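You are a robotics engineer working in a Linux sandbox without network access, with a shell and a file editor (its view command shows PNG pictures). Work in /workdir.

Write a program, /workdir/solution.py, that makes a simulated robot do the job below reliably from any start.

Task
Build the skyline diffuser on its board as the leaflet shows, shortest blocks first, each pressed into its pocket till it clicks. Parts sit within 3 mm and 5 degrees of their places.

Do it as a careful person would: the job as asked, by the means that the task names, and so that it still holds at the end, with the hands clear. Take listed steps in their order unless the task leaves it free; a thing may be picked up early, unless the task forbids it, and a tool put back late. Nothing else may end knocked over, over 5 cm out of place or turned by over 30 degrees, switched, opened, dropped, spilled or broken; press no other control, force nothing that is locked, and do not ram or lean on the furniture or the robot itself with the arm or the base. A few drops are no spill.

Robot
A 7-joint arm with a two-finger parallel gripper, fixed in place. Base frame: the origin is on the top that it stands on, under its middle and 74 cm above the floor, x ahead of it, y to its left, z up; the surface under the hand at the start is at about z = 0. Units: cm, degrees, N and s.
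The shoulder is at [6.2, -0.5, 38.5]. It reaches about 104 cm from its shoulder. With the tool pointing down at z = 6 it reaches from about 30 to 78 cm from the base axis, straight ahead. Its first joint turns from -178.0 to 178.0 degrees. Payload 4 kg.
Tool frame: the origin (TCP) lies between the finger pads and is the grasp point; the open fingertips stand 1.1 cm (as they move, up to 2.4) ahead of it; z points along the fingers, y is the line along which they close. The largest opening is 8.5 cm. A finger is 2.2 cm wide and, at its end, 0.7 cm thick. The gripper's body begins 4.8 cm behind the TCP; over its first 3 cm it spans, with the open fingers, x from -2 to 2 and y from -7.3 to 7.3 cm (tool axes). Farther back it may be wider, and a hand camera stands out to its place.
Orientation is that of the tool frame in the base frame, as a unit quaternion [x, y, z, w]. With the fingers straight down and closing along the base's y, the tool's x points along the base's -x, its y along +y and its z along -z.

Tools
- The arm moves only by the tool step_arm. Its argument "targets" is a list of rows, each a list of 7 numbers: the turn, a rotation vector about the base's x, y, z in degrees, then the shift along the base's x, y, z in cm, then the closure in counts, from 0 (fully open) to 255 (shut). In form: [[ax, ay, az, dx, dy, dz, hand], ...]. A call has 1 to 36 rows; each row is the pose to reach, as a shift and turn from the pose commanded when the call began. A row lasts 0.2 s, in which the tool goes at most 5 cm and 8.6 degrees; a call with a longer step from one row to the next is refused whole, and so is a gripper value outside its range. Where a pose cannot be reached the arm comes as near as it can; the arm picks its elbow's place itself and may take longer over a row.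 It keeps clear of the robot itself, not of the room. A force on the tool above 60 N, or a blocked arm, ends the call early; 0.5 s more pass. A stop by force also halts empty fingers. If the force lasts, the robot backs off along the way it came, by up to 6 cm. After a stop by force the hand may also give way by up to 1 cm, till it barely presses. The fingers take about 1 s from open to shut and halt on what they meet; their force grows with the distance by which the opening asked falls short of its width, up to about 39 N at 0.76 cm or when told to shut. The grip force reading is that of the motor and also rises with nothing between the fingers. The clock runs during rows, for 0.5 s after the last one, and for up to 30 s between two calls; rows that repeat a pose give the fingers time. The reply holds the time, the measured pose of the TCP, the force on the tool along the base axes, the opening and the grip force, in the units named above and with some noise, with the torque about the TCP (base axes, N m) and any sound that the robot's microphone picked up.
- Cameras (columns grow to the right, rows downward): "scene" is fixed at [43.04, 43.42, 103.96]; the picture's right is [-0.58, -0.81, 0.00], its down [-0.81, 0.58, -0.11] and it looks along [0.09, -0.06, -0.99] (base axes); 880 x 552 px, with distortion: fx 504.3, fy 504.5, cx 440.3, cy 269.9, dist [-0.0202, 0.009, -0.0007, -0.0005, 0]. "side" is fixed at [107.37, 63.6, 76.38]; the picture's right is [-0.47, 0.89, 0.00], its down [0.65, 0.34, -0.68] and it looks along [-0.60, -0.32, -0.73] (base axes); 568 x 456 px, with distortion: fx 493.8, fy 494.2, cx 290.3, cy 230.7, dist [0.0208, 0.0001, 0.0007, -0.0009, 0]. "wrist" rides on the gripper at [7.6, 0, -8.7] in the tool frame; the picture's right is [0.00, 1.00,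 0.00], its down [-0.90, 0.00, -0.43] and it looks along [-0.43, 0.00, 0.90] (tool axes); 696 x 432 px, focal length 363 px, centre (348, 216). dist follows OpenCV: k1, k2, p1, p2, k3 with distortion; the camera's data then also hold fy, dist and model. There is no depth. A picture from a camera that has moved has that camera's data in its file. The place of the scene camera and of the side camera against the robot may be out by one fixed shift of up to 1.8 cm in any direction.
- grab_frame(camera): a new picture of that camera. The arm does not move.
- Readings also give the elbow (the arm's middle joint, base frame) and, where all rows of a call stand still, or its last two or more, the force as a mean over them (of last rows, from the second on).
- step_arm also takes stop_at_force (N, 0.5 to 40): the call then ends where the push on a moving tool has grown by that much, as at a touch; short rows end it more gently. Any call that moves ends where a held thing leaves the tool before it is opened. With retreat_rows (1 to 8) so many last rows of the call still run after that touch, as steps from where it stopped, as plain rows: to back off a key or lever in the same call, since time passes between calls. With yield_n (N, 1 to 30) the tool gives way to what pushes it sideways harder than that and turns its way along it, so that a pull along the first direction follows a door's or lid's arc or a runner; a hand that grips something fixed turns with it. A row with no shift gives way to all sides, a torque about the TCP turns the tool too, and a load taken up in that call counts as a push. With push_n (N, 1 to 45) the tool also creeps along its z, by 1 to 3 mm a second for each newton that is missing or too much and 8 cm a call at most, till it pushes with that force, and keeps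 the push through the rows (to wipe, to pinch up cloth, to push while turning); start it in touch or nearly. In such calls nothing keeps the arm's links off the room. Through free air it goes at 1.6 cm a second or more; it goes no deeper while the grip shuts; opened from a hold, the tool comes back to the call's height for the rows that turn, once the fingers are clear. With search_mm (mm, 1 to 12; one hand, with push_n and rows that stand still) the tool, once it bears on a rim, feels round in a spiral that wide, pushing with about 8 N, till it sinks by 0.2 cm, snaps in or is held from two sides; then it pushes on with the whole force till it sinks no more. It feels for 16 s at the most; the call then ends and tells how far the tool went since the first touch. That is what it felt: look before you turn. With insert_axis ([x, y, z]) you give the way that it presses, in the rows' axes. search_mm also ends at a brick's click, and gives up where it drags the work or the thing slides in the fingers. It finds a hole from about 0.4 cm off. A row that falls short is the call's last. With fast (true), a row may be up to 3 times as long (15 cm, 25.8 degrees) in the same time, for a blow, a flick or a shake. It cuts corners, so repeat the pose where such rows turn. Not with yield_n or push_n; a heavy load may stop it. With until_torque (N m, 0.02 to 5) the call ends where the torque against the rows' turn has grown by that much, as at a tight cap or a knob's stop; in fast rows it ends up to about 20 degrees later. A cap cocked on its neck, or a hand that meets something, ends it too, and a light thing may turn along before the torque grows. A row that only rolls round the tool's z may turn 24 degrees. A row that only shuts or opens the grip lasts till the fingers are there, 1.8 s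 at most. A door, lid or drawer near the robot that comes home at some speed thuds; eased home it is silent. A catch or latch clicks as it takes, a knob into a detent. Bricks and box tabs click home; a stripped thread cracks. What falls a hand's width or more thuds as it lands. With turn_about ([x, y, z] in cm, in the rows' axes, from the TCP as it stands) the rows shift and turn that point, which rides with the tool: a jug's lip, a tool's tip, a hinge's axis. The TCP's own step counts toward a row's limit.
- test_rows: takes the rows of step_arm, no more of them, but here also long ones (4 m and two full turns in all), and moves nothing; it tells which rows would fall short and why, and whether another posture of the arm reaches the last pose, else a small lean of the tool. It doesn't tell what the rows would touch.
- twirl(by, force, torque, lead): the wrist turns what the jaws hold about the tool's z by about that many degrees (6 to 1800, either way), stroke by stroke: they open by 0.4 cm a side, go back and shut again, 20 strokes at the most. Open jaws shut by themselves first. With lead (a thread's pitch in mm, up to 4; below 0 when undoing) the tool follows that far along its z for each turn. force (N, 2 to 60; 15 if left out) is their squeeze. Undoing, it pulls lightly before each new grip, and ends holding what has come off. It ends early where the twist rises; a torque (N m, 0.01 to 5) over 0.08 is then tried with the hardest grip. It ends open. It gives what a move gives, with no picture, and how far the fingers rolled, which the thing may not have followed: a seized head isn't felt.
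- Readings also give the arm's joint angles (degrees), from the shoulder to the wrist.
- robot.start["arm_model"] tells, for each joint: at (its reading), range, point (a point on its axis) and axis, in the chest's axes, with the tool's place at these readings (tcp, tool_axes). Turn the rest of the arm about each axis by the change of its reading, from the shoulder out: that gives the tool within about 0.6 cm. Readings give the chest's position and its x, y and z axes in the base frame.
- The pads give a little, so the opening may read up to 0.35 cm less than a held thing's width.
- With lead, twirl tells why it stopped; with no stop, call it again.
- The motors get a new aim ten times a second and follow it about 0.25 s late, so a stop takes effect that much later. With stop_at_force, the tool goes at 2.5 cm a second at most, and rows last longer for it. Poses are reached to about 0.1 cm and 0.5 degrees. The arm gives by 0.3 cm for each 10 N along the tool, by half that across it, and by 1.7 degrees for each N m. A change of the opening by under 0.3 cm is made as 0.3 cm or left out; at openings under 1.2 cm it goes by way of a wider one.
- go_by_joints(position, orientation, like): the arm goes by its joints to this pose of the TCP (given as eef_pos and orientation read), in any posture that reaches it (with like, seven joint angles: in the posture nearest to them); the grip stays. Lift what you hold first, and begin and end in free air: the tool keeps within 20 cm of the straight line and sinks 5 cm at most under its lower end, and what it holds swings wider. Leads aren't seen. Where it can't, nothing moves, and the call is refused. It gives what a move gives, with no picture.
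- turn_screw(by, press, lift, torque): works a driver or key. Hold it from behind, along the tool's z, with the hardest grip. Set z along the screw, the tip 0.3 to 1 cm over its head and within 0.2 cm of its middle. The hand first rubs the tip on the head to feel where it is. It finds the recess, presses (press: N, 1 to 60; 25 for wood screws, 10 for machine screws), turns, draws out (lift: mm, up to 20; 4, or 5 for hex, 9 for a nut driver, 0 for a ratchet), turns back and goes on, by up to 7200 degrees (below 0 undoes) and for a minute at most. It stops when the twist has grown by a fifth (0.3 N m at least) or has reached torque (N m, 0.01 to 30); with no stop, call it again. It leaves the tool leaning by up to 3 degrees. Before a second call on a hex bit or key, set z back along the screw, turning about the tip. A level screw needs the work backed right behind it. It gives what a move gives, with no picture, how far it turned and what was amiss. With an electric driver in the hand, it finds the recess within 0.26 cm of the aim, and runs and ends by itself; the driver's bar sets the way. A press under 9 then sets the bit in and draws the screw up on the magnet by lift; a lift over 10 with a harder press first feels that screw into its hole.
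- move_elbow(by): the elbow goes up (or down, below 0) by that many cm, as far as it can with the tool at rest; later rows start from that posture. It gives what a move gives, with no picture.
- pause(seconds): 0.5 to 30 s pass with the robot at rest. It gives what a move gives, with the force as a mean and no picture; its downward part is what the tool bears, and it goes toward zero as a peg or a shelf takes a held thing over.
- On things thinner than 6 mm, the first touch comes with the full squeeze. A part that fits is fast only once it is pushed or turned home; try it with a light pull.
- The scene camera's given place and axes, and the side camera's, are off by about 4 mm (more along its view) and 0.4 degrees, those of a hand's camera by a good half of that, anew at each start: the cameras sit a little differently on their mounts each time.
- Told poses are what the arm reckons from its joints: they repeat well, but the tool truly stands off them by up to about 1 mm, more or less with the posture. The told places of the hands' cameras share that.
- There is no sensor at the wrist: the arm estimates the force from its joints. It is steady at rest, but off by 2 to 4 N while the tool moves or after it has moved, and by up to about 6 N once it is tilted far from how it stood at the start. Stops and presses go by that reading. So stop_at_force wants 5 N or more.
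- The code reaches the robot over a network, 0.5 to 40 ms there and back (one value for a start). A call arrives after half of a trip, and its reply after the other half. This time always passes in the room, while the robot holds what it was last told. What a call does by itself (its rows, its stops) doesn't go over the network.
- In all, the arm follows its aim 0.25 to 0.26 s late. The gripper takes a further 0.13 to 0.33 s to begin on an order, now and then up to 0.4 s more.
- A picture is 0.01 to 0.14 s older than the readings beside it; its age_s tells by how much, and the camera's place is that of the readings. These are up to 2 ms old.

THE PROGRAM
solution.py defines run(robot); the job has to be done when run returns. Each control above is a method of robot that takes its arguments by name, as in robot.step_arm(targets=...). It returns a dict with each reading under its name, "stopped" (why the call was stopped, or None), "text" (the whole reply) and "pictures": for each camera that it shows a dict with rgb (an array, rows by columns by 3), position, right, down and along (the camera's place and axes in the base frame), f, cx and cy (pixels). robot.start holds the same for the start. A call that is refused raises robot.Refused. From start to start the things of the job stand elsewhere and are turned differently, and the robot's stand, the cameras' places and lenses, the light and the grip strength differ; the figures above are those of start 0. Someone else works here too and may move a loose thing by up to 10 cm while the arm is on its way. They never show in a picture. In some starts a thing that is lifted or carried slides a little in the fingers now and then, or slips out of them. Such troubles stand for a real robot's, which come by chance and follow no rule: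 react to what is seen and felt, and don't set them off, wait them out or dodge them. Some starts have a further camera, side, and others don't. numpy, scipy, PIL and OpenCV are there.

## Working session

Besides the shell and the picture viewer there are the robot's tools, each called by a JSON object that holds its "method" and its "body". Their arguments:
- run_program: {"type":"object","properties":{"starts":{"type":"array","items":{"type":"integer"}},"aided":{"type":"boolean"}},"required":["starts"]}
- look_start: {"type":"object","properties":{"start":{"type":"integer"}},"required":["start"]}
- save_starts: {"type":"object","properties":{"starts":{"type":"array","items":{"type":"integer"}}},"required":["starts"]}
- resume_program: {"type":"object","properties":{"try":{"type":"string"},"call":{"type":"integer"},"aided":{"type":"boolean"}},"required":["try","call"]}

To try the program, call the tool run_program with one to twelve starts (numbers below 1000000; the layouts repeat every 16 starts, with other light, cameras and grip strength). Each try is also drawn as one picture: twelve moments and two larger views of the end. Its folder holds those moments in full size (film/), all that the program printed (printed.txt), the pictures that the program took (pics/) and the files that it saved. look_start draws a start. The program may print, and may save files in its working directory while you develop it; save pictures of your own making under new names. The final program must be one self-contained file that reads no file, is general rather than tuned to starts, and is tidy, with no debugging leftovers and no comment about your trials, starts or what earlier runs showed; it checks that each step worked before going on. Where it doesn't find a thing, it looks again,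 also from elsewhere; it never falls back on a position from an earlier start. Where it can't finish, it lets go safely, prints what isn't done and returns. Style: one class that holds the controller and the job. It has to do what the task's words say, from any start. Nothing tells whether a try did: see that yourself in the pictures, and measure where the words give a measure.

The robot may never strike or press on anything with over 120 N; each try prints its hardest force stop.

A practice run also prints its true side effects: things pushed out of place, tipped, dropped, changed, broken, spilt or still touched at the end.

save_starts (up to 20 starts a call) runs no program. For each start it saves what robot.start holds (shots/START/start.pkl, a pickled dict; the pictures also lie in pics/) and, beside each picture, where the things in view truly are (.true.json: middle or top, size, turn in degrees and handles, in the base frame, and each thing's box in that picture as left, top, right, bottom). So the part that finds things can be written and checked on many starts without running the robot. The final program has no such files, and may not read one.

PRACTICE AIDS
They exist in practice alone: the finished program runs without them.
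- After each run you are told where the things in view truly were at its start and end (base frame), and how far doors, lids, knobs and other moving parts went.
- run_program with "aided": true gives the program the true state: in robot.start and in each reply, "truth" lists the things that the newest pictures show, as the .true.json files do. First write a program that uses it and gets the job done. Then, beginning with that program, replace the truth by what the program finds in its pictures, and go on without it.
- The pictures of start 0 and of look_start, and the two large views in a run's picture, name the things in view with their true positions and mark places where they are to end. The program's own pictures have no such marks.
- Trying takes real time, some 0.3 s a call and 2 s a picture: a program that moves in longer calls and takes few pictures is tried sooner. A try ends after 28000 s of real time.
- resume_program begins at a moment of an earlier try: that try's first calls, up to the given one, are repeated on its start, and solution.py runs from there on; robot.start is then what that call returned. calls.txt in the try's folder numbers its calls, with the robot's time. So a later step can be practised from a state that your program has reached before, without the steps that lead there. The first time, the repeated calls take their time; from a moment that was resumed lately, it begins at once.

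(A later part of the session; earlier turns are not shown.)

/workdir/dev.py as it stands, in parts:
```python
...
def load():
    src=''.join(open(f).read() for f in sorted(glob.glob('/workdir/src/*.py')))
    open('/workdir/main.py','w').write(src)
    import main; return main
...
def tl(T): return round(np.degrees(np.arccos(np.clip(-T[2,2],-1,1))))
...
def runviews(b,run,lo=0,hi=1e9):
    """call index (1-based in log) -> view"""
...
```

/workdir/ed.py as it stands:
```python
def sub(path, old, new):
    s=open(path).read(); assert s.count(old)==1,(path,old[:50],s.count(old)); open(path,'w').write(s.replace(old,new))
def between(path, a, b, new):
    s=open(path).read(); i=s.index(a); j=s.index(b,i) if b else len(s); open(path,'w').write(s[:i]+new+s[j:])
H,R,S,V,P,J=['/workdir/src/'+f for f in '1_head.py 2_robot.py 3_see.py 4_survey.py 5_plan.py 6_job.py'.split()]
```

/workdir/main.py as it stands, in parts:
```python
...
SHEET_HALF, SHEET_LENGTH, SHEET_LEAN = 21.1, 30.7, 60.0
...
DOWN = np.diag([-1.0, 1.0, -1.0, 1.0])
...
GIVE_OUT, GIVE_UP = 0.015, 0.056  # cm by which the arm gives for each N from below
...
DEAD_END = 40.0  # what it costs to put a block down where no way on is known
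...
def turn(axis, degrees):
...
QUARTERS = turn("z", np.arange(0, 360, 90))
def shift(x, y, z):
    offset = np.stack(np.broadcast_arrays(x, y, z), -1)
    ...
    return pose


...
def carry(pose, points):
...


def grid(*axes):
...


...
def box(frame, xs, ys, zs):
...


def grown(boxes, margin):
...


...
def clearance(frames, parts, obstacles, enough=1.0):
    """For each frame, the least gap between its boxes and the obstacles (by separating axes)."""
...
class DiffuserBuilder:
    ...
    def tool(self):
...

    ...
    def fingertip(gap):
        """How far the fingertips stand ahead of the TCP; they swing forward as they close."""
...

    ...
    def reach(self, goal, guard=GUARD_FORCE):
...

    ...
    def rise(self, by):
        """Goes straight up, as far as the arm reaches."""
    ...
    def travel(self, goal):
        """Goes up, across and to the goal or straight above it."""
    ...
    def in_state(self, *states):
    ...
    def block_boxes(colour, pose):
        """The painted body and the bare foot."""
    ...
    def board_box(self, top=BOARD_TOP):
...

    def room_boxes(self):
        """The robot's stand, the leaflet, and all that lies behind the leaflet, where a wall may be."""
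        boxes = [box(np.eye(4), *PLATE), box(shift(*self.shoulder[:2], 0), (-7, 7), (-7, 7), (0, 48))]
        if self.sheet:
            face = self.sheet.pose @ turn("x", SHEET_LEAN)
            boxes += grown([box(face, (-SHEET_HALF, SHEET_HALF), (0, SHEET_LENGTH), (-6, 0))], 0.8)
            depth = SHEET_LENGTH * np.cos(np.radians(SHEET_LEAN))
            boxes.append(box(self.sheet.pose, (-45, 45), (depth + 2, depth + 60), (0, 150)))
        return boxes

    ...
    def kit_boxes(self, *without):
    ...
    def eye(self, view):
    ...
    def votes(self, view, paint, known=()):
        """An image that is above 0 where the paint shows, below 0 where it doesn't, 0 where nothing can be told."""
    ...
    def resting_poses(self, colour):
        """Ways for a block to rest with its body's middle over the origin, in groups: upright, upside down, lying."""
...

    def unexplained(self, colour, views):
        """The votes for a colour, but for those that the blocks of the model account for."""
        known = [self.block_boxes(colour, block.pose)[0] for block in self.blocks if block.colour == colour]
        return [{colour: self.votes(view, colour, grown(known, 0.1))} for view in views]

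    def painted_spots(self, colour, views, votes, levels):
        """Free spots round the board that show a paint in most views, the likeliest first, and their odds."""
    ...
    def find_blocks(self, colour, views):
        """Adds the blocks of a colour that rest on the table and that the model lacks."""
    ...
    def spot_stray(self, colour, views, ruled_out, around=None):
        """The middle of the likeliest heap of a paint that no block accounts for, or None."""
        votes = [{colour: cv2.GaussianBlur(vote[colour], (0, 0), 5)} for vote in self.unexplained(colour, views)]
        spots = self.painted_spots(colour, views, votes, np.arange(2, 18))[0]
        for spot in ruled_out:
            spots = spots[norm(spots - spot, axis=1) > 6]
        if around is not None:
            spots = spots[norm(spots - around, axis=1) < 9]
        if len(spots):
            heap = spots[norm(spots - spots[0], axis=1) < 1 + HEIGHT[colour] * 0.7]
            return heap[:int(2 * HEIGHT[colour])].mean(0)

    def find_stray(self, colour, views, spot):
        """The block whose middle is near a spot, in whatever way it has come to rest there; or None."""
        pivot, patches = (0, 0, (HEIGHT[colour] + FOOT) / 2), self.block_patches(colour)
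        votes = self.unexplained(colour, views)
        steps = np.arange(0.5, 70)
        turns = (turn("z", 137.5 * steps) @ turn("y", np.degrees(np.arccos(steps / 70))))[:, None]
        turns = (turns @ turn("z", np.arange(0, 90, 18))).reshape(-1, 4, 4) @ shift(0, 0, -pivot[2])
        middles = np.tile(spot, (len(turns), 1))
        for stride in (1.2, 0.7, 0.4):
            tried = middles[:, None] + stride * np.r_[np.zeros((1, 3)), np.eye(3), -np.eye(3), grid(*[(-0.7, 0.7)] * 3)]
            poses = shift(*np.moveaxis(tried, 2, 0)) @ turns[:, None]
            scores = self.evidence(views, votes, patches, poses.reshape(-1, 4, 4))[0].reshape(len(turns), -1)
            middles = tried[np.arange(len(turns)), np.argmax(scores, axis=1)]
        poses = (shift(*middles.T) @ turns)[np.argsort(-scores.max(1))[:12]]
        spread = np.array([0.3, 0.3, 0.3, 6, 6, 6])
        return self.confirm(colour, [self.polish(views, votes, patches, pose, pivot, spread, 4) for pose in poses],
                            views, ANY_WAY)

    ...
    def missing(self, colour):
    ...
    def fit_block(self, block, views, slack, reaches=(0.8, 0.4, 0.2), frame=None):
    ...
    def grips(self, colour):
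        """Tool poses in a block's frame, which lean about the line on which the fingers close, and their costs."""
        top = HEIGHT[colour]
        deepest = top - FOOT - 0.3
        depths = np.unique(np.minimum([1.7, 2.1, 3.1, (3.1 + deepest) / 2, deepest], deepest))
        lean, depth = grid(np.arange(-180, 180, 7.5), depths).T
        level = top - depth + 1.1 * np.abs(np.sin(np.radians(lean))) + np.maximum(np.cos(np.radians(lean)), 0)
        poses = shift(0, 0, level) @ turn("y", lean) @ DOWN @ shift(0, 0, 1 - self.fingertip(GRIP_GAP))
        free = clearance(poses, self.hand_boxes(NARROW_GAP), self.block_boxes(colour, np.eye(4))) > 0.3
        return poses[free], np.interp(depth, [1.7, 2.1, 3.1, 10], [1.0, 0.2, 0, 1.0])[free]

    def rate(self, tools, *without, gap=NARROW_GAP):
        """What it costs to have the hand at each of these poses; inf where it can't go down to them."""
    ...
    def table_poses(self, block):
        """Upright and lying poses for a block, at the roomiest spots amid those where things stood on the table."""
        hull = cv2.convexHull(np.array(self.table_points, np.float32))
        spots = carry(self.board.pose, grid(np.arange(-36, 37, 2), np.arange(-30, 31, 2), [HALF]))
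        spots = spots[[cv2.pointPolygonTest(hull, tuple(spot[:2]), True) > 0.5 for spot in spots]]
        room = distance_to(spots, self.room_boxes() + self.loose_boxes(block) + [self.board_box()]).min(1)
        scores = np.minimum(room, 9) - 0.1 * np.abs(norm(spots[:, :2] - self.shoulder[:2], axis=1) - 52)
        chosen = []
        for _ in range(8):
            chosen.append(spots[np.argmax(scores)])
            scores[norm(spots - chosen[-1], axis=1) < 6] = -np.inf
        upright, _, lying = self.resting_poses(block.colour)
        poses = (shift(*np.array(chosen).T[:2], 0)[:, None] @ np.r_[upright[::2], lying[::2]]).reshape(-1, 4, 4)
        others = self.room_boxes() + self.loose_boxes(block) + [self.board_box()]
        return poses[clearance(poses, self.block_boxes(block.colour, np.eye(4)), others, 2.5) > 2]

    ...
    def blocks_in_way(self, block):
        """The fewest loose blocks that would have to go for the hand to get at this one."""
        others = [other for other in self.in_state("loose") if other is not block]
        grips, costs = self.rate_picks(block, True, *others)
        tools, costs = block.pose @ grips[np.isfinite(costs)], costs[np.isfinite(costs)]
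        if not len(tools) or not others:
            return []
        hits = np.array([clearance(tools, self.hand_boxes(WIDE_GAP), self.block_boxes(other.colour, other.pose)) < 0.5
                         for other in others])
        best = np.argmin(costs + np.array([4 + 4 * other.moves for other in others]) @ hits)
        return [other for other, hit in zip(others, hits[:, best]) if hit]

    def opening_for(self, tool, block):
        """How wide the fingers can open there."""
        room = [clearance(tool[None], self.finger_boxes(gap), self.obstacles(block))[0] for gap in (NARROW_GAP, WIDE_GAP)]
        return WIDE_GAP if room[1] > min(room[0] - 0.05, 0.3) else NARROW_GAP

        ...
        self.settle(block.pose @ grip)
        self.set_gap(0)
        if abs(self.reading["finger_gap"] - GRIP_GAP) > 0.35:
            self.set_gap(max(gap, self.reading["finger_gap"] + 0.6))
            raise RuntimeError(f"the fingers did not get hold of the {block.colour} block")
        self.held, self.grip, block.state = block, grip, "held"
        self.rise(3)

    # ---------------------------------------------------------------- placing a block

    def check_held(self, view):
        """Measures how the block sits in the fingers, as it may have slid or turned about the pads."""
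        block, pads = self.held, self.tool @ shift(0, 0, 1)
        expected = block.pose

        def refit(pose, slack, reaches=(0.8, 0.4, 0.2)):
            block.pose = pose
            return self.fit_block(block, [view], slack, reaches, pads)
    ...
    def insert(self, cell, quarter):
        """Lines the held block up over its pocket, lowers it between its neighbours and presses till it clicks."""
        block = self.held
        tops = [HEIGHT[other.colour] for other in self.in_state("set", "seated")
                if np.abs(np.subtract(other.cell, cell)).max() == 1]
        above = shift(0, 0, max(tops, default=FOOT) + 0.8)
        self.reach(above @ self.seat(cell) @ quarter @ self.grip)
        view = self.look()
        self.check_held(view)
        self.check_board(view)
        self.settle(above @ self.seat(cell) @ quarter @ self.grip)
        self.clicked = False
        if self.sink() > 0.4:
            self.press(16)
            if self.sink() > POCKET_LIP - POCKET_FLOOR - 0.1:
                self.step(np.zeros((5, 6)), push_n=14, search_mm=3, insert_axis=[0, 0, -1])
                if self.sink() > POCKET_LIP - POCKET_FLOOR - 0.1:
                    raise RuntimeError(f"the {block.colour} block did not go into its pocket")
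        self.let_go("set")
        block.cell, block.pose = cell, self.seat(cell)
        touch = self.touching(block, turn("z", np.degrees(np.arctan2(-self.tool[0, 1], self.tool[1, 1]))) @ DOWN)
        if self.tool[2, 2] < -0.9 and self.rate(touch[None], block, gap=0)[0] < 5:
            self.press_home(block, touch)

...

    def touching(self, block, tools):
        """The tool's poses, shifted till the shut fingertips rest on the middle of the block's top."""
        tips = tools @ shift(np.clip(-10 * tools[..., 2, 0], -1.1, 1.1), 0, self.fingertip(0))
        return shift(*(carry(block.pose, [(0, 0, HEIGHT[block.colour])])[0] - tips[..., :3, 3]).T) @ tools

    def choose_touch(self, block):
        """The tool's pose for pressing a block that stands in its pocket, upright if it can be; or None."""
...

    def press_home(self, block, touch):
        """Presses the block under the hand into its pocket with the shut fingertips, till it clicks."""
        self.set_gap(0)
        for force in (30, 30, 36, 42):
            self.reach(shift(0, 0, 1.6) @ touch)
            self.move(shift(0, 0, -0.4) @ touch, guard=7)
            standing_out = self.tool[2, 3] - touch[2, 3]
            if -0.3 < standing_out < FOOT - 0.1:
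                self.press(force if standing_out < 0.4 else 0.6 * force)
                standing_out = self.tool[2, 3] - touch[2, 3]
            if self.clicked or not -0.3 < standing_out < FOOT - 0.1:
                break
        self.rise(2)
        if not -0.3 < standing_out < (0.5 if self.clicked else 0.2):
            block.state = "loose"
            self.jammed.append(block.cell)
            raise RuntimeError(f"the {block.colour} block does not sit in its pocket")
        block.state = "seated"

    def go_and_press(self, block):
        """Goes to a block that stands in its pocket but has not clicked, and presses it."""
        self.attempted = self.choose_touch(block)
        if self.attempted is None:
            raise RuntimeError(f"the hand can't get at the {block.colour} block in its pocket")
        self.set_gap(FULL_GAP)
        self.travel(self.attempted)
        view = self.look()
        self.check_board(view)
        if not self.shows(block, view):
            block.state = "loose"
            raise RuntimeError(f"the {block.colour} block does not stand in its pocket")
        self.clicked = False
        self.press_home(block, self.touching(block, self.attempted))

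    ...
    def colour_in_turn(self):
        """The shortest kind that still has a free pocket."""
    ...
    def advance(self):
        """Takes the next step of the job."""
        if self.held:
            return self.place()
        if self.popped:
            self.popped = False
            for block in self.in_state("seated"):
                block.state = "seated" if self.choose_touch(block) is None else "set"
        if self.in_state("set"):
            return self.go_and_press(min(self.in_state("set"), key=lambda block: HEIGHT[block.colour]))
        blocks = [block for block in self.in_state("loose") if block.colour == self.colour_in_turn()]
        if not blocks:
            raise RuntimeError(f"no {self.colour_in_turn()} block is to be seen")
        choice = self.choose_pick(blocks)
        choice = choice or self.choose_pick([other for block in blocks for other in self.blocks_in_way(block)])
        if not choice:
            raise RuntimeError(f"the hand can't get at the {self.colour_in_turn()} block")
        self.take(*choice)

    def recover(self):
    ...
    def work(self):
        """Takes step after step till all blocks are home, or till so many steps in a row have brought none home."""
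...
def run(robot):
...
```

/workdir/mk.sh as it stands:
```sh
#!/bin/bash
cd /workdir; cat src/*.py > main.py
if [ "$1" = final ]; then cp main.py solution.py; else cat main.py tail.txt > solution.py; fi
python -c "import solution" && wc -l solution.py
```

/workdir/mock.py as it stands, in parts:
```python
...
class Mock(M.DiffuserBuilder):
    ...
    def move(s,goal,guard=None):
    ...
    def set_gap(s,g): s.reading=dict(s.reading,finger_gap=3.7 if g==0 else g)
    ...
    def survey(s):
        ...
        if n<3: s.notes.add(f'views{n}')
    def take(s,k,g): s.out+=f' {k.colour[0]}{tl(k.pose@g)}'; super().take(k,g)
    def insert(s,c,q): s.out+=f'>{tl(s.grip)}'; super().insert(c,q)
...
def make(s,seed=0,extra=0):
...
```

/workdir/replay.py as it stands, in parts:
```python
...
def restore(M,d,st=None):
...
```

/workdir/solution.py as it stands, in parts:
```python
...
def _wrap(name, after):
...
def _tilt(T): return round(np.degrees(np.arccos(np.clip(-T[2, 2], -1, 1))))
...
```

View /workdir/v/a.png

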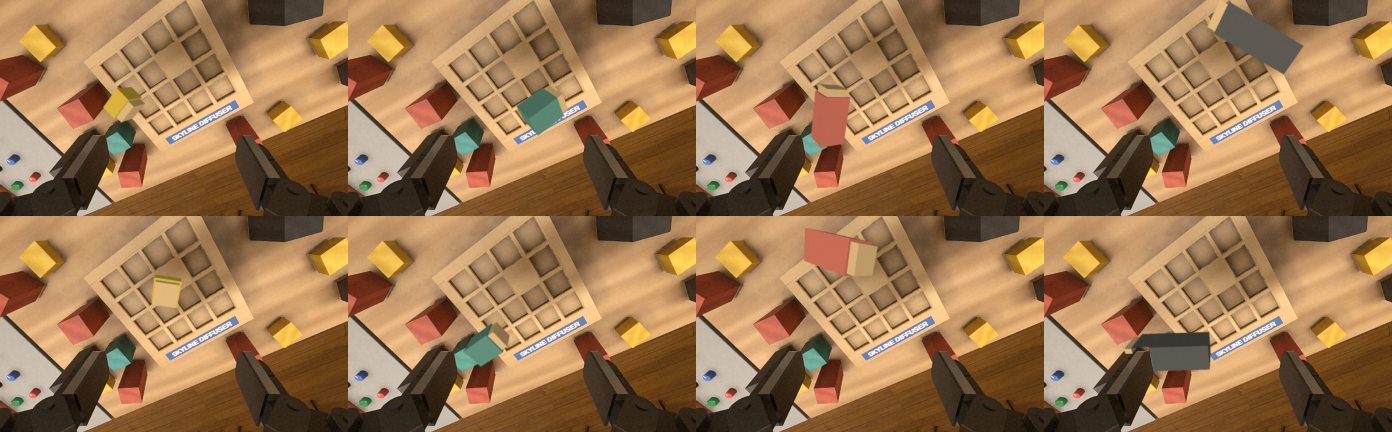

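```bash
cd /workdir && python - <<'E'
from ed import *
sub(S,'''        votes = [{colour: cv2.GaussianBlur(vote[colour], (0, 0), 5)} for vote in self.unexplained(colour, views)]
''','''        votes = [{colour: cv2.GaussianBlur(cv2.dilate(vote[colour], np.ones((13, 13))), (0, 0), 8)}
                 for vote in self.unexplained(colour, views, self.sheet_box())]
''')
sub(S,'''    def unexplained(self, colour, views):''','''    def unexplained(self, colour, views, *ignored):''')
sub(S,'''self.votes(view, colour, grown(known, 0.1))} for view in views]

    def painted''','''self.votes(view, colour, grown(known, 0.1) + list(ignored))} for view in views]

    def painted''')
sub(R,'''    def room_boxes(self):''','''    def sheet_box(self):
        return box(self.sheet.pose @ turn("x", SHEET_LEAN), (-SHEET_HALF, SHEET_HALF), (0, SHEET_LENGTH), (-6, 0))

    def room_boxes(self):''')
sub(R,'''            face = self.sheet.pose @ turn("x", SHEET_LEAN)
            boxes += grown([box(face, (-SHEET_HALF, SHEET_HALF), (0, SHEET_LENGTH), (-6, 0))], 0.8)
''','''            boxes += grown([self.sheet_box()], 0.8)
''')
E
cat > t19.py <<'E'
from replay import *
from numpy.linalg import inv,norm
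M=load()
run,i,d,(V,),T=pickle.load(open('snap/010_start31_take_stock.pkl','rb'))[1]
b=restore(M,d); V=list(runviews(b,'010_start31',362,405).values()); print(len(V))
b.blocks=b.in_state('seated')
for c in M.HEIGHT: b.find_blocks(c,V[:3])
print([b.missing(c) for c in M.HEIGHT])
for W in (V[:3],V[:5],V[:7],V):
    s=b.spot_stray('teal',W,[]); k=b.find_stray('teal',W,s); print(s,k and (M.carry(k.pose,[(0,0,3)]),np.degrees(np.arccos(k.pose[2,2])),b.fit_block(k,W,M.ANY_WAY).support))
E
(timeout 500 python synth.py 1 010_start23 > a.txt 2>&1; python t19.py >> a.txt 2>&1) & timeout 500 python synth.py 2 010_start31 009_start13 > b.txt 2>&1; wait; cat a.txt b.txt
```

```text
010_start23 yellow tilt 90 z 6.4  [0.4 0.3 0.9] [0.4 0.3 0.9] (0.0, 0.0, 0.0, 0.89) 4s
010_start23 teal tilt 53 z 7.9  [ 0.3  0.2 -0.6] [ 0.4  0.5 -0.8] (0.0, 0.0, 0.0, 0.84) 4s
010_start23 red tilt 125 z 8.1  [-0.9  0.5  0.6] [-1.2  0.7 -0.8] (0.0, 0.0, 0.0, 0.72) 5s
010_start23 black tilt 48 z 10.2  [ 0.8 -0.9 -3.4] [ 0.6 -0.1 -2.8] (0.01, 0.0, 0.0, 0.7) 6s
010_start23 yellow tilt 79 z 6.6  [-0.1  0.1  0.7] [-0.2 -0.   0.5] (0.01, 0.0, 0.0, 0.93) 3s
010_start23 teal tilt 94 z 6.5  [ 0.2 -0.3  0.7] [ 0.2 -0.5  0.4] (0.0, 0.0, 0.0, 0.95) 4s
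010_start23 red tilt 98 z 7.6  [-1.6  0.6 -0.6] [ 0.5  0.1 -0.3] (0.0, 0.0, 0.0, 0.66) 5s
010_start23 black tilt 81 z 7.3  [ 1.5  0.6 -0.1] [ 1.2  0.5 -0.7] (0.0, 0.0, 0.0, 0.96) 6s
13
[0, 1, 0, 0]
[56.93 -5.92  6.53] (array([[56.31, -6.29,  7.04]]), np.float64(16.26531480289687), np.float64(0.9154678972250934))
[56.93 -5.92  6.53] (array([[56.31, -6.28,  7.02]]), np.float64(17.32996344072148), np.float64(0.8991195916826158))
[56.93 -5.92  6.53] (array([[56.27, -6.31,  6.91]]), np.float64(17.618740362054975), np.float64(0.9024438770799478))
[57.28 -6.07  6.45] (array([[56.27, -6.28,  6.84]]), np.float64(18.11433814317489), np.float64(0.9246344262043902))
010_start31 yellow tilt 115 z 6.8  [ 0.1 -0.7  0.9] [ 0.6 -0.7  1.2] (0.0, 0.0, 0.0, 0.82) 4s
010_start31 teal tilt 68 z 7.7  [ 0.2  0.1 -0.6] [-0.1  0.1 -1. ] (0.0, 0.0, 0.0, 0.89) 5s
010_start31 red tilt 80 z 7.8  [ 0.5  0.6 -1.1] [-0.4 -0.4 -0.9] (0.0, 0.0, 0.0, 0.78) 6s
010_start31 black tilt 79 z 7.3  [ 2.3 -2.  -0.8] [ 2.1 -1.8 -0.7] (0.0, 0.0, 0.0, 0.92) 6s
010_start31 yellow tilt 180 z 5.7  [0.9 1.6 0.8] [1.  1.2 0.7] None 3s
010_start31 teal tilt 94 z 6.5  [-0.1  0.   0.9] [-0.4 -0.1  0.7] (0.0, 0.0, 0.0, 0.79) 4s
010_start31 red tilt 128 z 8.2  [ 1.1 -0.7 -0.8] [ 1.1 -0.2 -0.6] (0.0, 0.0, 0.0, 0.76) 5s
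010_start31 black tilt 90 z 10.4  [ 0.2  0.  -3.4] [-1.6  0.8 -2.4] (0.0, 0.0, 0.0, 0.88) 5s
009_start13 yellow tilt 104 z 6.6  [0.1 0.4 1.2] [-0.   0.5  1.5] (0.01, 0.0, 0.0, 0.8) 3s
009_start13 teal tilt 113 z 7.6  [-0.1  0.5 -0.3] [-0.2  0.3 -0.8] (0.0, 0.0, 0.0, 0.81) 3s
009_start13 red tilt 0 z 9.3  [ 0.1 -0.1 -0.8] [-0.3 -0.1 -1.9] (0.0, 0.0, 0.0, 0.93) 3s
009_start13 black tilt 70 z 11.4  [-0.2 -0.2 -5.5] [ 1.1  0.4 -4.1] (0.0, 0.0, 0.0, 0.89) 5s
009_start13 yellow tilt 106 z 7.1  [ 0.5 -0.3  0.9] [ 0.5 -0.3  0.9] (0.0, 0.0, 0.0, 0.86) 3s
009_start13 teal tilt 180 z 6.9  [0.4 1.5 0.2] [-0.3  1.7  0.3] None 2s
009_start13 red tilt 120 z 8.6  [ 0.3  1.1 -1.3] [ 0.1  1.  -1.8] (0.01, 0.0, 0.0, 0.78) 3s
009_start13 black tilt 36 z 10.7  [-0.2  0.4 -1.1] [-0.9 -1.1 -3. ] (0.04, 0.0, 0.0, 0.91) 5s
```

```bash
cd /workdir && python - <<'E'
from ed import *
sub(S,'''        steps = np.arange(0.5, 70)
        turns = (turn("z", 137.5 * steps) @ turn("y", np.degrees(np.arccos(steps / 70))))[:, None]
''','''        heights = np.linspace(-0.99, 0.99, 120)
        turns = (turn("z", 137.5 * np.arange(120)) @ turn("y", np.degrees(np.arccos(heights))))[:, None]
''')
E
timeout 500 python synth.py 2 010_start31 009_start13 | grep 180 &
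timeout 560 python mock.py 3 '[1]' > a.txt 2>&1; wait; cut -c1-420 a.txt
```

```text
010_start31 yellow tilt 180 z 5.7  [0.9 1.6 0.8] [1.  1.2 0.7] (0.01, 0.0, 0.0, 0.8) 4s
009_start13 teal tilt 180 z 6.9  [0.4 1.5 0.2] [-0.3  1.7  0.3] (0.0, 0.0, 0.0, 0.8) 4s
0 1 3 9s  y y y38~2>Tu38 y  (12, {"Looking again: the hand can't get at the yellow block."})
1 1 15 16s  y15>15 y30>Tu60 y y38~2~4>Tl38 y23~2>Tu68 y0~2>0 y45~2>Tl45 y23~4~2>Tu68 y0~2>0 t t8>8 t23~6~2>23 r r r8>8 r15>Tl15 r30~2>Tu60 r8~2>8 b b15>15 b b  
2 1 15 22s  y y y15>15 b8>Tu8 y15>15 t t t8>8 r r8>8 r30~2>Tu60 r0~2>0 b0>Tu0 r60~2~4>Tl30 r30~2~2>Tu60 r0~2>0 b15>15 b b8>8 b30~2>Tl60 b30~2~2>Tu60 b0~2>0  
3 1 3 11s  y y23>23 t0>Tu0 y  (12, {"Looking again: the hand can't get at the yellow block."})
4 1 15 13s  y y y23~4~2>23 b8>Tu8 y8>8 t t t8>Tl8 t30~2>Tu60 t0~2>0 r r15>15 r15>15 r15~2>Tu75 r0~2>0 b b b b8>8  
5 1 3 9s  y y y0>Tl0 y30>Tu60 y8>8  (12, {"Looking again: the hand can't get at the yellow block."})
6 1 14 16s  y y y38~4~6>Tu38 y t8>Tu8 y t t b0>Tu0 t30~2>Tu60 t0~2>0 r r r r0~4>Tu90 r0~2>0 b b b8>8  (12, {"Looking again: the hand can't get at the black block."})
7 1 15 15s  y8>8 y15>15 y y68~6~6>Tu68 y15~6>15 t t8>8 t8~2>Tl8 t23~2>Tu68 t8~2>8 r r r8>8 r0>Tl0 r30~2>Tu60 r0~2>0 b b8>8 b b8>Tl8 b30~2>Tu60 b0~2>0  
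8 1 3 10s  y y15>15 b0>Tu0 y0>Tl0 y30~2>Tu60 y8~2>8  (12, {"Looking again: the hand can't get at the yellow block."})
9 1 3 2s  y8>8 y r15>Tu15 y8>8  (12, {"Looking again: the hand can't get at the yellow block."})
10 1 15 5s  y y y15>15 y23~2>Tu68 y0~2>0 t t t8>8 r r r8>8 b15>Tu15 r15>15 b b b b  
11 1 14 6s  y y8>8 y30~2~4>Tl30 y30~4>Tu60 y0~2>0 b8>Tu8 y8>8 t t t r r r r b b8>8 b  (12, {"Looking again: the hand can't get at the black block."})
12 1 3 1s  y y y  (12, {"Looking again: the hand can't get at the yellow block."})
13 1 10 5s  y y8>8 y y23>23 t8>8 t t r r15>15 r60~2~2>Tl30 r23~2>Tu68 r8~2>8  (12, {"Looking again: the hand can't get at the red block."})
14 1 3 7s  y8>8 y y  (12, {"Looking again: the hand can't get at the yellow block."})
15 1 15 13s  y y8>8 y t0>Tu0 y15>15 t t0>Tl0 t23~2>Tu68 t t0>Tl0 t30>Tu60 t r8>8 r15>15 r15~2>Tu75 r0~2>0 r23~2>Tu68 r b b b b15>15  
```

```bash
cd /workdir && cat > t16.py <<'E'
from mock import *
import io,contextlib
extra=int(sys.argv[1])
for seed in eval(sys.argv[2]):
  for s in eval(sys.argv[3]):
    b=make(s,seed,extra)
    with contextlib.redirect_stdout(io.StringIO()): b.work()
    for k in b.in_state('loose'):
        if k.colour!=b.colour_in_turn(): continue
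        P=inv(b.board.pose)@k.pose; body=b.block_boxes(k.colour,np.eye(4))
        print(s,seed,k.colour,'board xy',P[:2,3].round(1),'axis',P[:3,2].round(1),'r',round(norm(k.pose[:2,3]-b.shoulder[:2])),'radial',round(k.pose[:2,2]@(k.pose[:2,3]-b.shoulder[:2])/norm(k.pose[:2,3]-b.shoulder[:2]),1),'gap board',M.clearance(k.pose[None],body,[b.board_box()],9).round(1),'room',M.clearance(k.pose[None],body,b.room_boxes(),9).round(1),flush=True)
E
python t16.py 3 '[1]' '[0,3,5,6,8]' > a.txt & python t16.py 3 '[1]' '[9,11,12,13,14]'; wait; cat a.txt
```

```text
9 1 yellow board xy [  8.6 -14.3] axis [-0.9  0.4  0. ] r 44 radial 0.9 gap board [1.] room [9.]
11 1 black board xy [13.9 -4. ] axis [-0.2  1.   0. ] r 35 radial 0.4 gap board [0.6] room [9.]
12 1 yellow board xy [-13.9   5.6] axis [-0.1  1.   0. ] r 69 radial 0.2 gap board [2.7] room [8.6]
13 1 red board xy [-21.6   5.9] axis [0.5 0.9 0. ] r 78 radial -0.2 gap board [6.8] room [4.8]
14 1 yellow board xy [-30.7 -16.4] axis [ 0. -0. -1.] r 84 radial -0.0 gap board [9.] room [9.]
0 1 yellow board xy [-12.2   9.4] axis [ 0.  0. -1.] r 64 radial -0.0 gap board [0.7] room [8.8]
3 1 yellow board xy [-11.3  14.5] axis [ 0.  0. -1.] r 68 radial -0.0 gap board [2.5] room [6.2]
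5 1 yellow board xy [ 15.3 -13.6] axis [ 0.  0. -1.] r 35 radial -0.0 gap board [4.9] room [9.]
6 1 black board xy [-25.  -12.2] axis [0.1 1.  0. ] r 75 radial -0.2 gap board [9.] room [9.]
8 1 yellow board xy [-19.5   8.5] axis [ 0. -0. -1.] r 78 radial -0.0 gap board [8.] room [9.]
```

```bash
cd /workdir && python - <<'E'
from ed import *
sub(P,'''        level = top - depth + 1.1 * np.abs(np.sin(np.radians(lean))) + np.maximum(np.cos(np.radians(lean)), 0)
''','''        overhang = 1.1 * np.abs(np.sin(np.radians(lean))) + np.maximum(np.cos(np.radians(lean)), 0)
        level = top - depth + overhang * (np.abs(lean) < 110)
''')
sub(P,'''    def opening_for(self''','''    def touching(self, point, tools):
        """The tool's poses, shifted till the shut fingertips rest on a point."""
        tips = tools @ shift(np.clip(-10 * tools[..., 2, 0], -1.1, 1.1), 0, self.fingertip(0))
        return shift(*(point - tips[..., :3, 3]).T) @ tools

    def top_of(self, block):
        """The point on a block's surface that lies above the middle of its body."""
        pose, half = self.block_boxes(block.colour, block.pose)[0]
        return pose[:3, 3] + (0, 0, np.min(half / np.maximum(np.abs(pose[2, :3]), 1e-6)))

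    def rate_touches(self, block):
        """Poses in which the shut fingertips rest on a block, and their costs; an upright hand is cheapest by far."""
        spin, lean = grid(np.arange(0, 360, 15), [0, 5, 10, 20, 35, 50]).T
        touches = self.touching(self.top_of(block), turn("z", spin) @ turn("y", lean) @ DOWN)
        return touches, self.rate(touches, block, gap=0) + 0.5 * lean

    def choose_drag(self, block):
        """Where to press on a block that can't be gripped as it lies, and the shift that takes it to where it can."""
        touches, costs = self.rate_touches(block)
        angle, length = grid(np.radians(np.arange(0, 360, 30)), [3, 6, 10]).T
        ways = np.c_[length * np.cos(angle), length * np.sin(angle), 0 * angle]
        moves = shift(*ways.T)
        paths = shift(*np.linspace(0, ways, 6).T) @ block.pose
        others = self.room_boxes() + self.kit_boxes(block)[1:]
        room = clearance(paths.reshape(-1, 4, 4), self.block_boxes(block.colour, np.eye(4)), others, 5).reshape(-1, 6)
        grips = (QUARTERS[:, None] @ self.grips(block.colour)[0]).reshape(-1, 4, 4)
        picks = np.minimum(self.rate(moves[:, None] @ block.pose @ grips, block).min(1), DEAD_END)
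        squeeze = np.maximum(np.minimum(room[:, 0], 0.3) - room.min(1), 0)
        outward = norm((moves @ block.pose - self.board.pose)[:, :2, 3], axis=1)
        picks += 100 * squeeze - room[:, -1] + 0.3 * length + 0.2 * outward + self.random.normal(size=len(ways))
        costs = costs + self.rate(moves[:, None] @ touches, block, gap=0) + picks[:, None]
        if not np.isfinite(costs.min()):
            raise RuntimeError(f"the hand can't get at the {block.colour} block")
        way, touch = np.unravel_index(np.argmin(costs), costs.shape)
        return touches[touch], ways[way]

    def opening_for(self''')
between(J,'    def touching(self','    def press_home','')
sub(J,'''        touch = self.touching(block, turn("z", np.degrees(np.arctan2(-self.tool[0, 1], self.tool[1, 1]))) @ DOWN)
''','''        upright = turn("z", np.degrees(np.arctan2(-self.tool[0, 1], self.tool[1, 1]))) @ DOWN
        touch = self.touching(self.top_of(block), upright)
''')
sub(J,'''        self.attempted = self.choose_touch(block)
        if self.attempted is None:
            raise RuntimeError(f"the hand can't get at the {block.colour} block in its pocket")
''','''        touches, costs = self.rate_touches(block)
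        if not np.isfinite(costs.min()):
            raise RuntimeError(f"the hand can't get at the {block.colour} block in its pocket")
        self.attempted = touches[np.argmin(costs)]
''')
sub(J,'self.press_home(block, self.touching(block, self.attempted))','self.press_home(block, self.touching(self.top_of(block), self.attempted))')
sub(J,'''block.state = "seated" if self.choose_touch(block) is None else "set"''','''block.state = "set" if self.rate_touches(block)[1].min() < 5 else "seated"''')
sub(J,'''        if not choice:
            raise RuntimeError(f"the hand can't get at the {self.colour_in_turn()} block")
        self.take(*choice)
''','''        if choice:
            return self.take(*choice)
        self.drag(blocks[self.random.integers(len(blocks))])
        self.survey()
''')
sub(J,'''    # ---------------------------------------------------------------- placing a block
''','''    def drag(self, block):
        """Draws a block along under the shut fingertips."""
        self.attempted, way = self.choose_drag(block)
        self.set_gap(0)
        self.travel(self.attempted)
        self.reach(shift(0, 0, 1.5) @ self.attempted)
        self.move(shift(0, 0, -0.6) @ self.attempted, guard=7)
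        self.move(shift(0, 0, -8 * GIVE_UP) @ self.tool)
        self.move(shift(*way[:2], -8 * GIVE_UP) @ self.tool, guard=20)
        self.rise(6)

    # ---------------------------------------------------------------- placing a block
''')
sub('/workdir/mock.py','''    def take(s,k,g)''','''    def choose_drag(s,k):
        t,w=super().choose_drag(k); s.out+=f' DRAG{k.colour[0]}{tl(t)}:{norm(w):.0f}'; k.pose=M.shift(*w)@k.pose; return t,w
    def take(s,k,g)''')
E
timeout 560 python mock.py 3 '[1]' '[0,3,5,6,8,1]' > a.txt 2>&1 & timeout 560 python mock.py 3 '[1]' '[9,11,12,13,14,2]' > b.txt 2>&1; wait; cat a.txt b.txt | cut -c1-520
```

```text
0 1 15 24s  y y y38~2>Tu38 y DRAGy0:3 y30~4>Tl60 y15~4>Tl15 y23~4>Tu68 y0~4>0 t t8~4>Tu82 t0~4>0 t8>Tl8 t30~4>Tu60 t0~2>0 r r r23>23 r0>Tl0 r30~2>Tu60 r0~2>0 b b b15>15 b8>8  
3 1 15 18s  y y23>23 y30~4>Tl60 y30~6>Tu60 y t0>Tu0 y t t8>8 t8>8 r r8>8 r15>15 r30~2>Tl60 r30~2~2>Tu60 r15>15 b8>8 b b DRAGb0:3 b23~4>Tu68 b0~4>0  
5 1 15 31s  y y y0>Tl0 y30>Tu60 y8>8 y30~2>Tl60 y0~2>Tl0 y30~6>Tu60 y0~2>0 t t23>Tl23 t60~6~6>Tu30 t r15>Tu15 t23>Tl23 t60~6~6>Tu30 t r r r r30>Tu30 r b b b8>8 b8>Tl8 b60~2~4>Tu30 b  
6 1 15 19s  y y y38~4~6>Tu38 y t8>Tu8 y t t b0>Tu0 t30~2>Tu60 t0~2>0 r r r r0~4>Tu90 r0~2>0 b b b8>8 DRAGb10:3 b15~2>Tu75 b8~2>8  
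8 1 3 53s  y y15>15 b0>Tu0 y0>Tl0 y30~2>Tu60 y8~2>8 DRAGy20:3 DRAGy20:3 DRAGy20:3 DRAGy20:3 DRAGy20:3 DRAGy20:3 DRAGy20:3 DRAGy20:3 DRAGy20:3 DRAGy20:3 DRAGy20:3 DRAGy20:3 DRAGy20:3 DRAGy20:3 DRAGy20:3 DRAGy20:3 DRAGy20:3 DRAGy20:3 DRAGy20:3 DRAGy20:3 DRAGy20:3 DRAGy20:3 DRAGy20:3 DRAGy20:3 DRAGy20:3 DRAGy20:3 DRAGy20:3 DRAGy20:3 DRAGy20:  
1 1 15 17s  y15>15 y30>Tu60 y y23>Tl23 y60~2>Tu30 y y23>Tl23 y30~2>Tu60 y0~2>0 t t8>8 t23~6~2>23 r r r8>8 r15>Tl15 r30~2>Tu60 r8~2>8 b b15>15 b b  
9 1 15 13s  y8>8 y r15>Tu15 y8>8 DRAGy0:3 y0>Tl0 y30~4>Tu60 y8~4>8 t t8>8 r8>Tu8 t8>Tl8 t8>Tl8 t30~2>Tu60 t8~2>8 r r r r23>23 b b b b15>15  
11 1 15 11s  y y8>8 y30~2~4>Tl30 y30~4>Tu60 y0~2>0 b8>Tu8 y8>8 t t t r r r r b b8>8 b DRAGb0:3 b23~2>Tu68 b0~2>0  
12 1 15 20s  y y y DRAGy0:3 y8>Tl8 y23~6>Tu68 y23~6~2>23 t t t0>Tl0 t30~2>Tu60 t0~2>0 r r8>8 r15>15 r23>23 b b8>8 b30~4>Tu60 b15~2>15 b68~4~6>Tl23 b60~6~6>Tu30 b  
13 1 15 10s  y y8>8 y y23>23 t8>8 t t r r15>15 r60~2~2>Tl30 r23~2>Tu68 r8~2>8 DRAGr20:3 DRAGr20:6 r8>Tl8 r30~2>Tu60 r8~2>8 b b b8>8 b  
14 1 15 20s  y8>8 y y r8>Tu8 y30~4>Tl60 y30~6~2>Tu60 y0~2>0 t t8>8 t30~2>Tu60 t0~2>0 r r r8>Tl8 r30~2>Tu60 r0~2>0 r30>Tl30 r23~2~2>Tu68 r0~2>0 b b b b15>15  
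2 1 15 16s  y y y15>15 b8>Tu8 y15>15 t t t8>8 r r8>8 r30~2>Tu60 r0~2>0 r30~2>Tl60 r23~2~2>Tu68 r15~2>15 b15>15 b b8>8 b30~2>Tl60 b30~2~2>Tu60 b0~2>0  
```

```bash
cd /workdir && python - <<'E'
from ed import *
sub(P,'''        upright, _, lying = self.resting_poses(block.colour)
        poses = (shift(*np.array(chosen).T[:2], 0)[:, None] @ np.r_[upright[::2], lying[::2]]).reshape(-1, 4, 4)
''','''        ways = np.concatenate(self.resting_poses(block.colour))[::2]
        poses = (shift(*np.array(chosen).T[:2], 0)[:, None] @ ways).reshape(-1, 4, 4)
''')
E
timeout 570 python mock.py 3 '[1,2]' '[8,0,1,2,3,4,5,6,7]' > a.txt 2>&1 & timeout 570 python mock.py 3 '[2,3]' '[8,9,10,11,12,13,14,15]' > b.txt 2>&1; wait; cat a.txt b.txt | awk '{ if ($3!=15 || /Look/ || /!q/) print substr($0,1,600); else print $1,$2,$3,$4, gsub(/DRAG/,""), gsub(/>T/,"") }'
```

```text
8 1 15 22s 0 7
0 1 15 24s 0 9
1 1 15 17s 0 7
2 1 15 17s 0 6
3 1 15 15s 1 6
4 1 15 14s 0 4
5 1 15 37s 0 13
6 1 15 24s 1 6
7 1 15 21s 0 7
8 2 15 15s 0 6
0 2 15 19s 0 7
1 2 15 19s 0 6
2 2 15 19s 1 6
3 2 15 13s 0 4
4 2 15 12s 0 4
5 2 15 32s 1 9
6 2 15 25s 0 8
7 2 15 18s 0 11
8 2 15 19s 0 6
9 2 15 14s 0 5
10 2 15 28s 0 7
11 2 15 10s 0 3
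12 2 15 19s 1 7
13 2 15 14s 0 4
14 2 15 13s 0 4
15 2 6 38s  y8>8 y y15>15 y0>Tl0 y23>Tu68 y t0>Tl0 t23>Tu68 t t8>Tl8 t23>Tu68 t DRAGt0:3 DRAGt0:3 DRAGt0:3 DRAGt0:3 DRAGt0:3 DRAGt0:3 DRAGt0:3 DRAGt0:3 DRAGt0:3 DRAGt0:3 DRAGt0:3 DRAGt0:3 DRAGt0:3 DRAGt0:3 DRAGt0:3 DRAGt0:3 DRAGt0:3 DRAGt0:3 DRAGt0:3 DRAGt0:3 DRAGt0:3 DRAGt0:3 DRAGt0:3 DRAGt0:3 DRAGt0:3 DRAGt0:3 DRAGt0:3 DRAGt0:3 DRAGt0:3   
8 3 15 24s 0 6
9 3 15 27s 0 8
10 3 15 11s 0 4
11 3 15 18s 0 7
12 3 15 21s 1 7
13 3 15 6s 0 1
14 3 15 15s 0 5
15 3 15 33s 0 12
```

```bash
cd /workdir && cat > t22.py <<'E'
from mock import *
b=make(15,2,3)
class Stop(BaseException): pass
n=[0]; cd=b.choose_drag
def f(k):
    P=inv(b.board.pose)@k.pose; grips,c=b.grips(k.colour); pk=b.rate(k.pose@M.QUARTERS[:,None]@grips,k)
    print(k.pose[:2,3],P[:2,3],P[:3,2].round(1),'picks',np.isfinite(pk).sum(),[ (o.colour,(o.pose[:2,3]-k.pose[:2,3]).round()) for o in b.in_state('loose') if norm(o.pose[:2,3]-k.pose[:2,3])<14],b.blocks_in_way(k)); n[0]+=1
    if n[0]>5: raise Stop
    return cd(k)
b.choose_drag=f
try: b.work()
except Stop: pass
E
python t22.py 2>&1 | cut -c1-300
```

```text
[72.59  8.58] [-11.03  -7.33] [-0.4  0.9  0. ] picks 0 [('teal', array([0., 0.])), ('red', array([4., 2.])), ('red', array([  3., -12.]))] []
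[72.59  5.58] [-10.82  -4.33] [-0.4  0.9  0. ] picks 0 [('teal', array([0., 0.])), ('red', array([4., 5.])), ('red', array([ 3., -9.]))] []
[72.59  8.58] [-11.03  -7.33] [-0.4  0.9  0. ] picks 0 [('teal', array([0., 0.])), ('red', array([4., 2.])), ('red', array([  3., -12.]))] []
[72.59  5.58] [-10.82  -4.33] [-0.4  0.9  0. ] picks 0 [('teal', array([0., 0.])), ('red', array([4., 5.])), ('red', array([ 3., -9.]))] []
[72.59  8.58] [-11.03  -7.33] [-0.4  0.9  0. ] picks 0 [('teal', array([0., 0.])), ('red', array([4., 2.])), ('red', array([  3., -12.]))] []
[72.59  5.58] [-10.82  -4.33] [-0.4  0.9  0. ] picks 0 [('teal', array([0., 0.])), ('red', array([4., 5.])), ('red', array([ 3., -9.]))] []
```

```bash
cd /workdir && python - <<'E'
from ed import *
sub(P,'''        if not len(tools) or not others:
            return []
''','''        if not len(tools) or not others:
            body = self.block_boxes(block.colour, np.eye(4))
            return [other for other in others if not other.moves
                    and clearance(block.pose[None], body, self.block_boxes(other.colour, other.pose), 4) < 4]
''')
sub(P,'''        """The fewest loose blocks that would have to go for the hand to get at this one."""''','''        """The fewest loose blocks that would have to go for the hand to grip this one, or else to drag it."""''')
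E
timeout 570 python mock.py 3 '[2]' '[15]' | cut -c1-400 & timeout 570 python mock.py 0 '[0]' '[0,5,7,15,3]' | cut -c1-300; wait; ./mk.sh
```

```text
15 2 15 28s  y8>8 y y15>15 y0>Tl0 y23>Tu68 y t0>Tl0 t23>Tu68 t t8>Tl8 t23>Tu68 t r8>Tu8 r8>Tu8 b15>Tl15 DRAGt0:3 t0>Tl0 t23~2>Tu68 t15~2>15 r r r r15>15 b b b b15~2>Tu75 b0~2>0  
0 0 15 17s  y y y y38>Tu38 y t t15>Tl15 t30~2>Tu60 t0~2>0 t0>Tl0 t30~4>Tu60 t0~2>0 r r r r23>23 b b b15>15 b8>8  
5 0 15 17s  y8>8 y8>8 y y t t15>Tl15 t60~6~6>Tu30 t t23~2>Tl23 t30~6~2>Tu60 t8~2>8 r r r15>15 r30>Tu30 r b b b8>8 b  
7 0 15 17s  y8>8 y y15>15 y68~4>Tu68 y0~4>0 t t8>Tl8 t23~4>Tl23 t60~6~4>Tu30 t8>8 b0>Tu0 t23~6>Tu68 t0~6>0 r r r8>8 r23~2>Tu68 r0~2>0 b8>8 b b b30~2>Tu60 b0~2>0  
15 0 15 18s  y y8>8 y b15>Tu15 y15>15 t t0>Tl0 t15>Tu75 t0~2>0 b0>Tu0 t23~6>Tl23 t23~6~6>Tu68 t0~6>0 r r8>8 r8>8 r15>15 b b b b  
3 0 15 4s  y y y23>23 t0>Tu0 y t t t8>8 r r8>8 r15>15 r23>23 b b8>8 b b  
1532 solution.py
```

```bash
cd /workdir && python - <<'E'
s=open('tail.txt').read()
s=s.replace("import pickle, time, traceback\n",'''import pickle, time, traceback, builtins, sys
_full = []
def print(*a, **k):
    line = ' '.join(map(str, a)); _full.append(line)
    quiet = line.startswith(('PICK', '  PLACE', '  loose', '  held', '  board', '  ->', '  HOME', 'MAP')) or (line.startswith('    [') and line.split(']')[1].split()[0] in ('snap',))
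    if not quiet: builtins.print(line[:260])
''')
s=s.replace("    pickle.dump((dict(robot.start)","    open('full.txt', 'w').write('\\n'.join(_full))\n    pickle.dump((dict(robot.start)")
s=s.replace("round(k.pose[2, 2], 1)) for k in s.in_state('loose')","float(round(k.pose[2, 2], 1))) for k in s.in_state('loose')")
s=s.replace("def run(robot):","_wrap('choose_drag', lambda s, r, t, k: print('DRAG', k.colour, k.pose[:3, 3], _tilt(r[0]), r[1], len(s.robot.log)))\n_wrap('inspect', lambda s, r, t, c, v, p: print('INSPECT', c, p, s.missing(c), len(s.robot.log)))\ndef run(robot):")
open('tail.txt','w').write(s)
E
./mk.sh
```

```text
1540 solution.py
```

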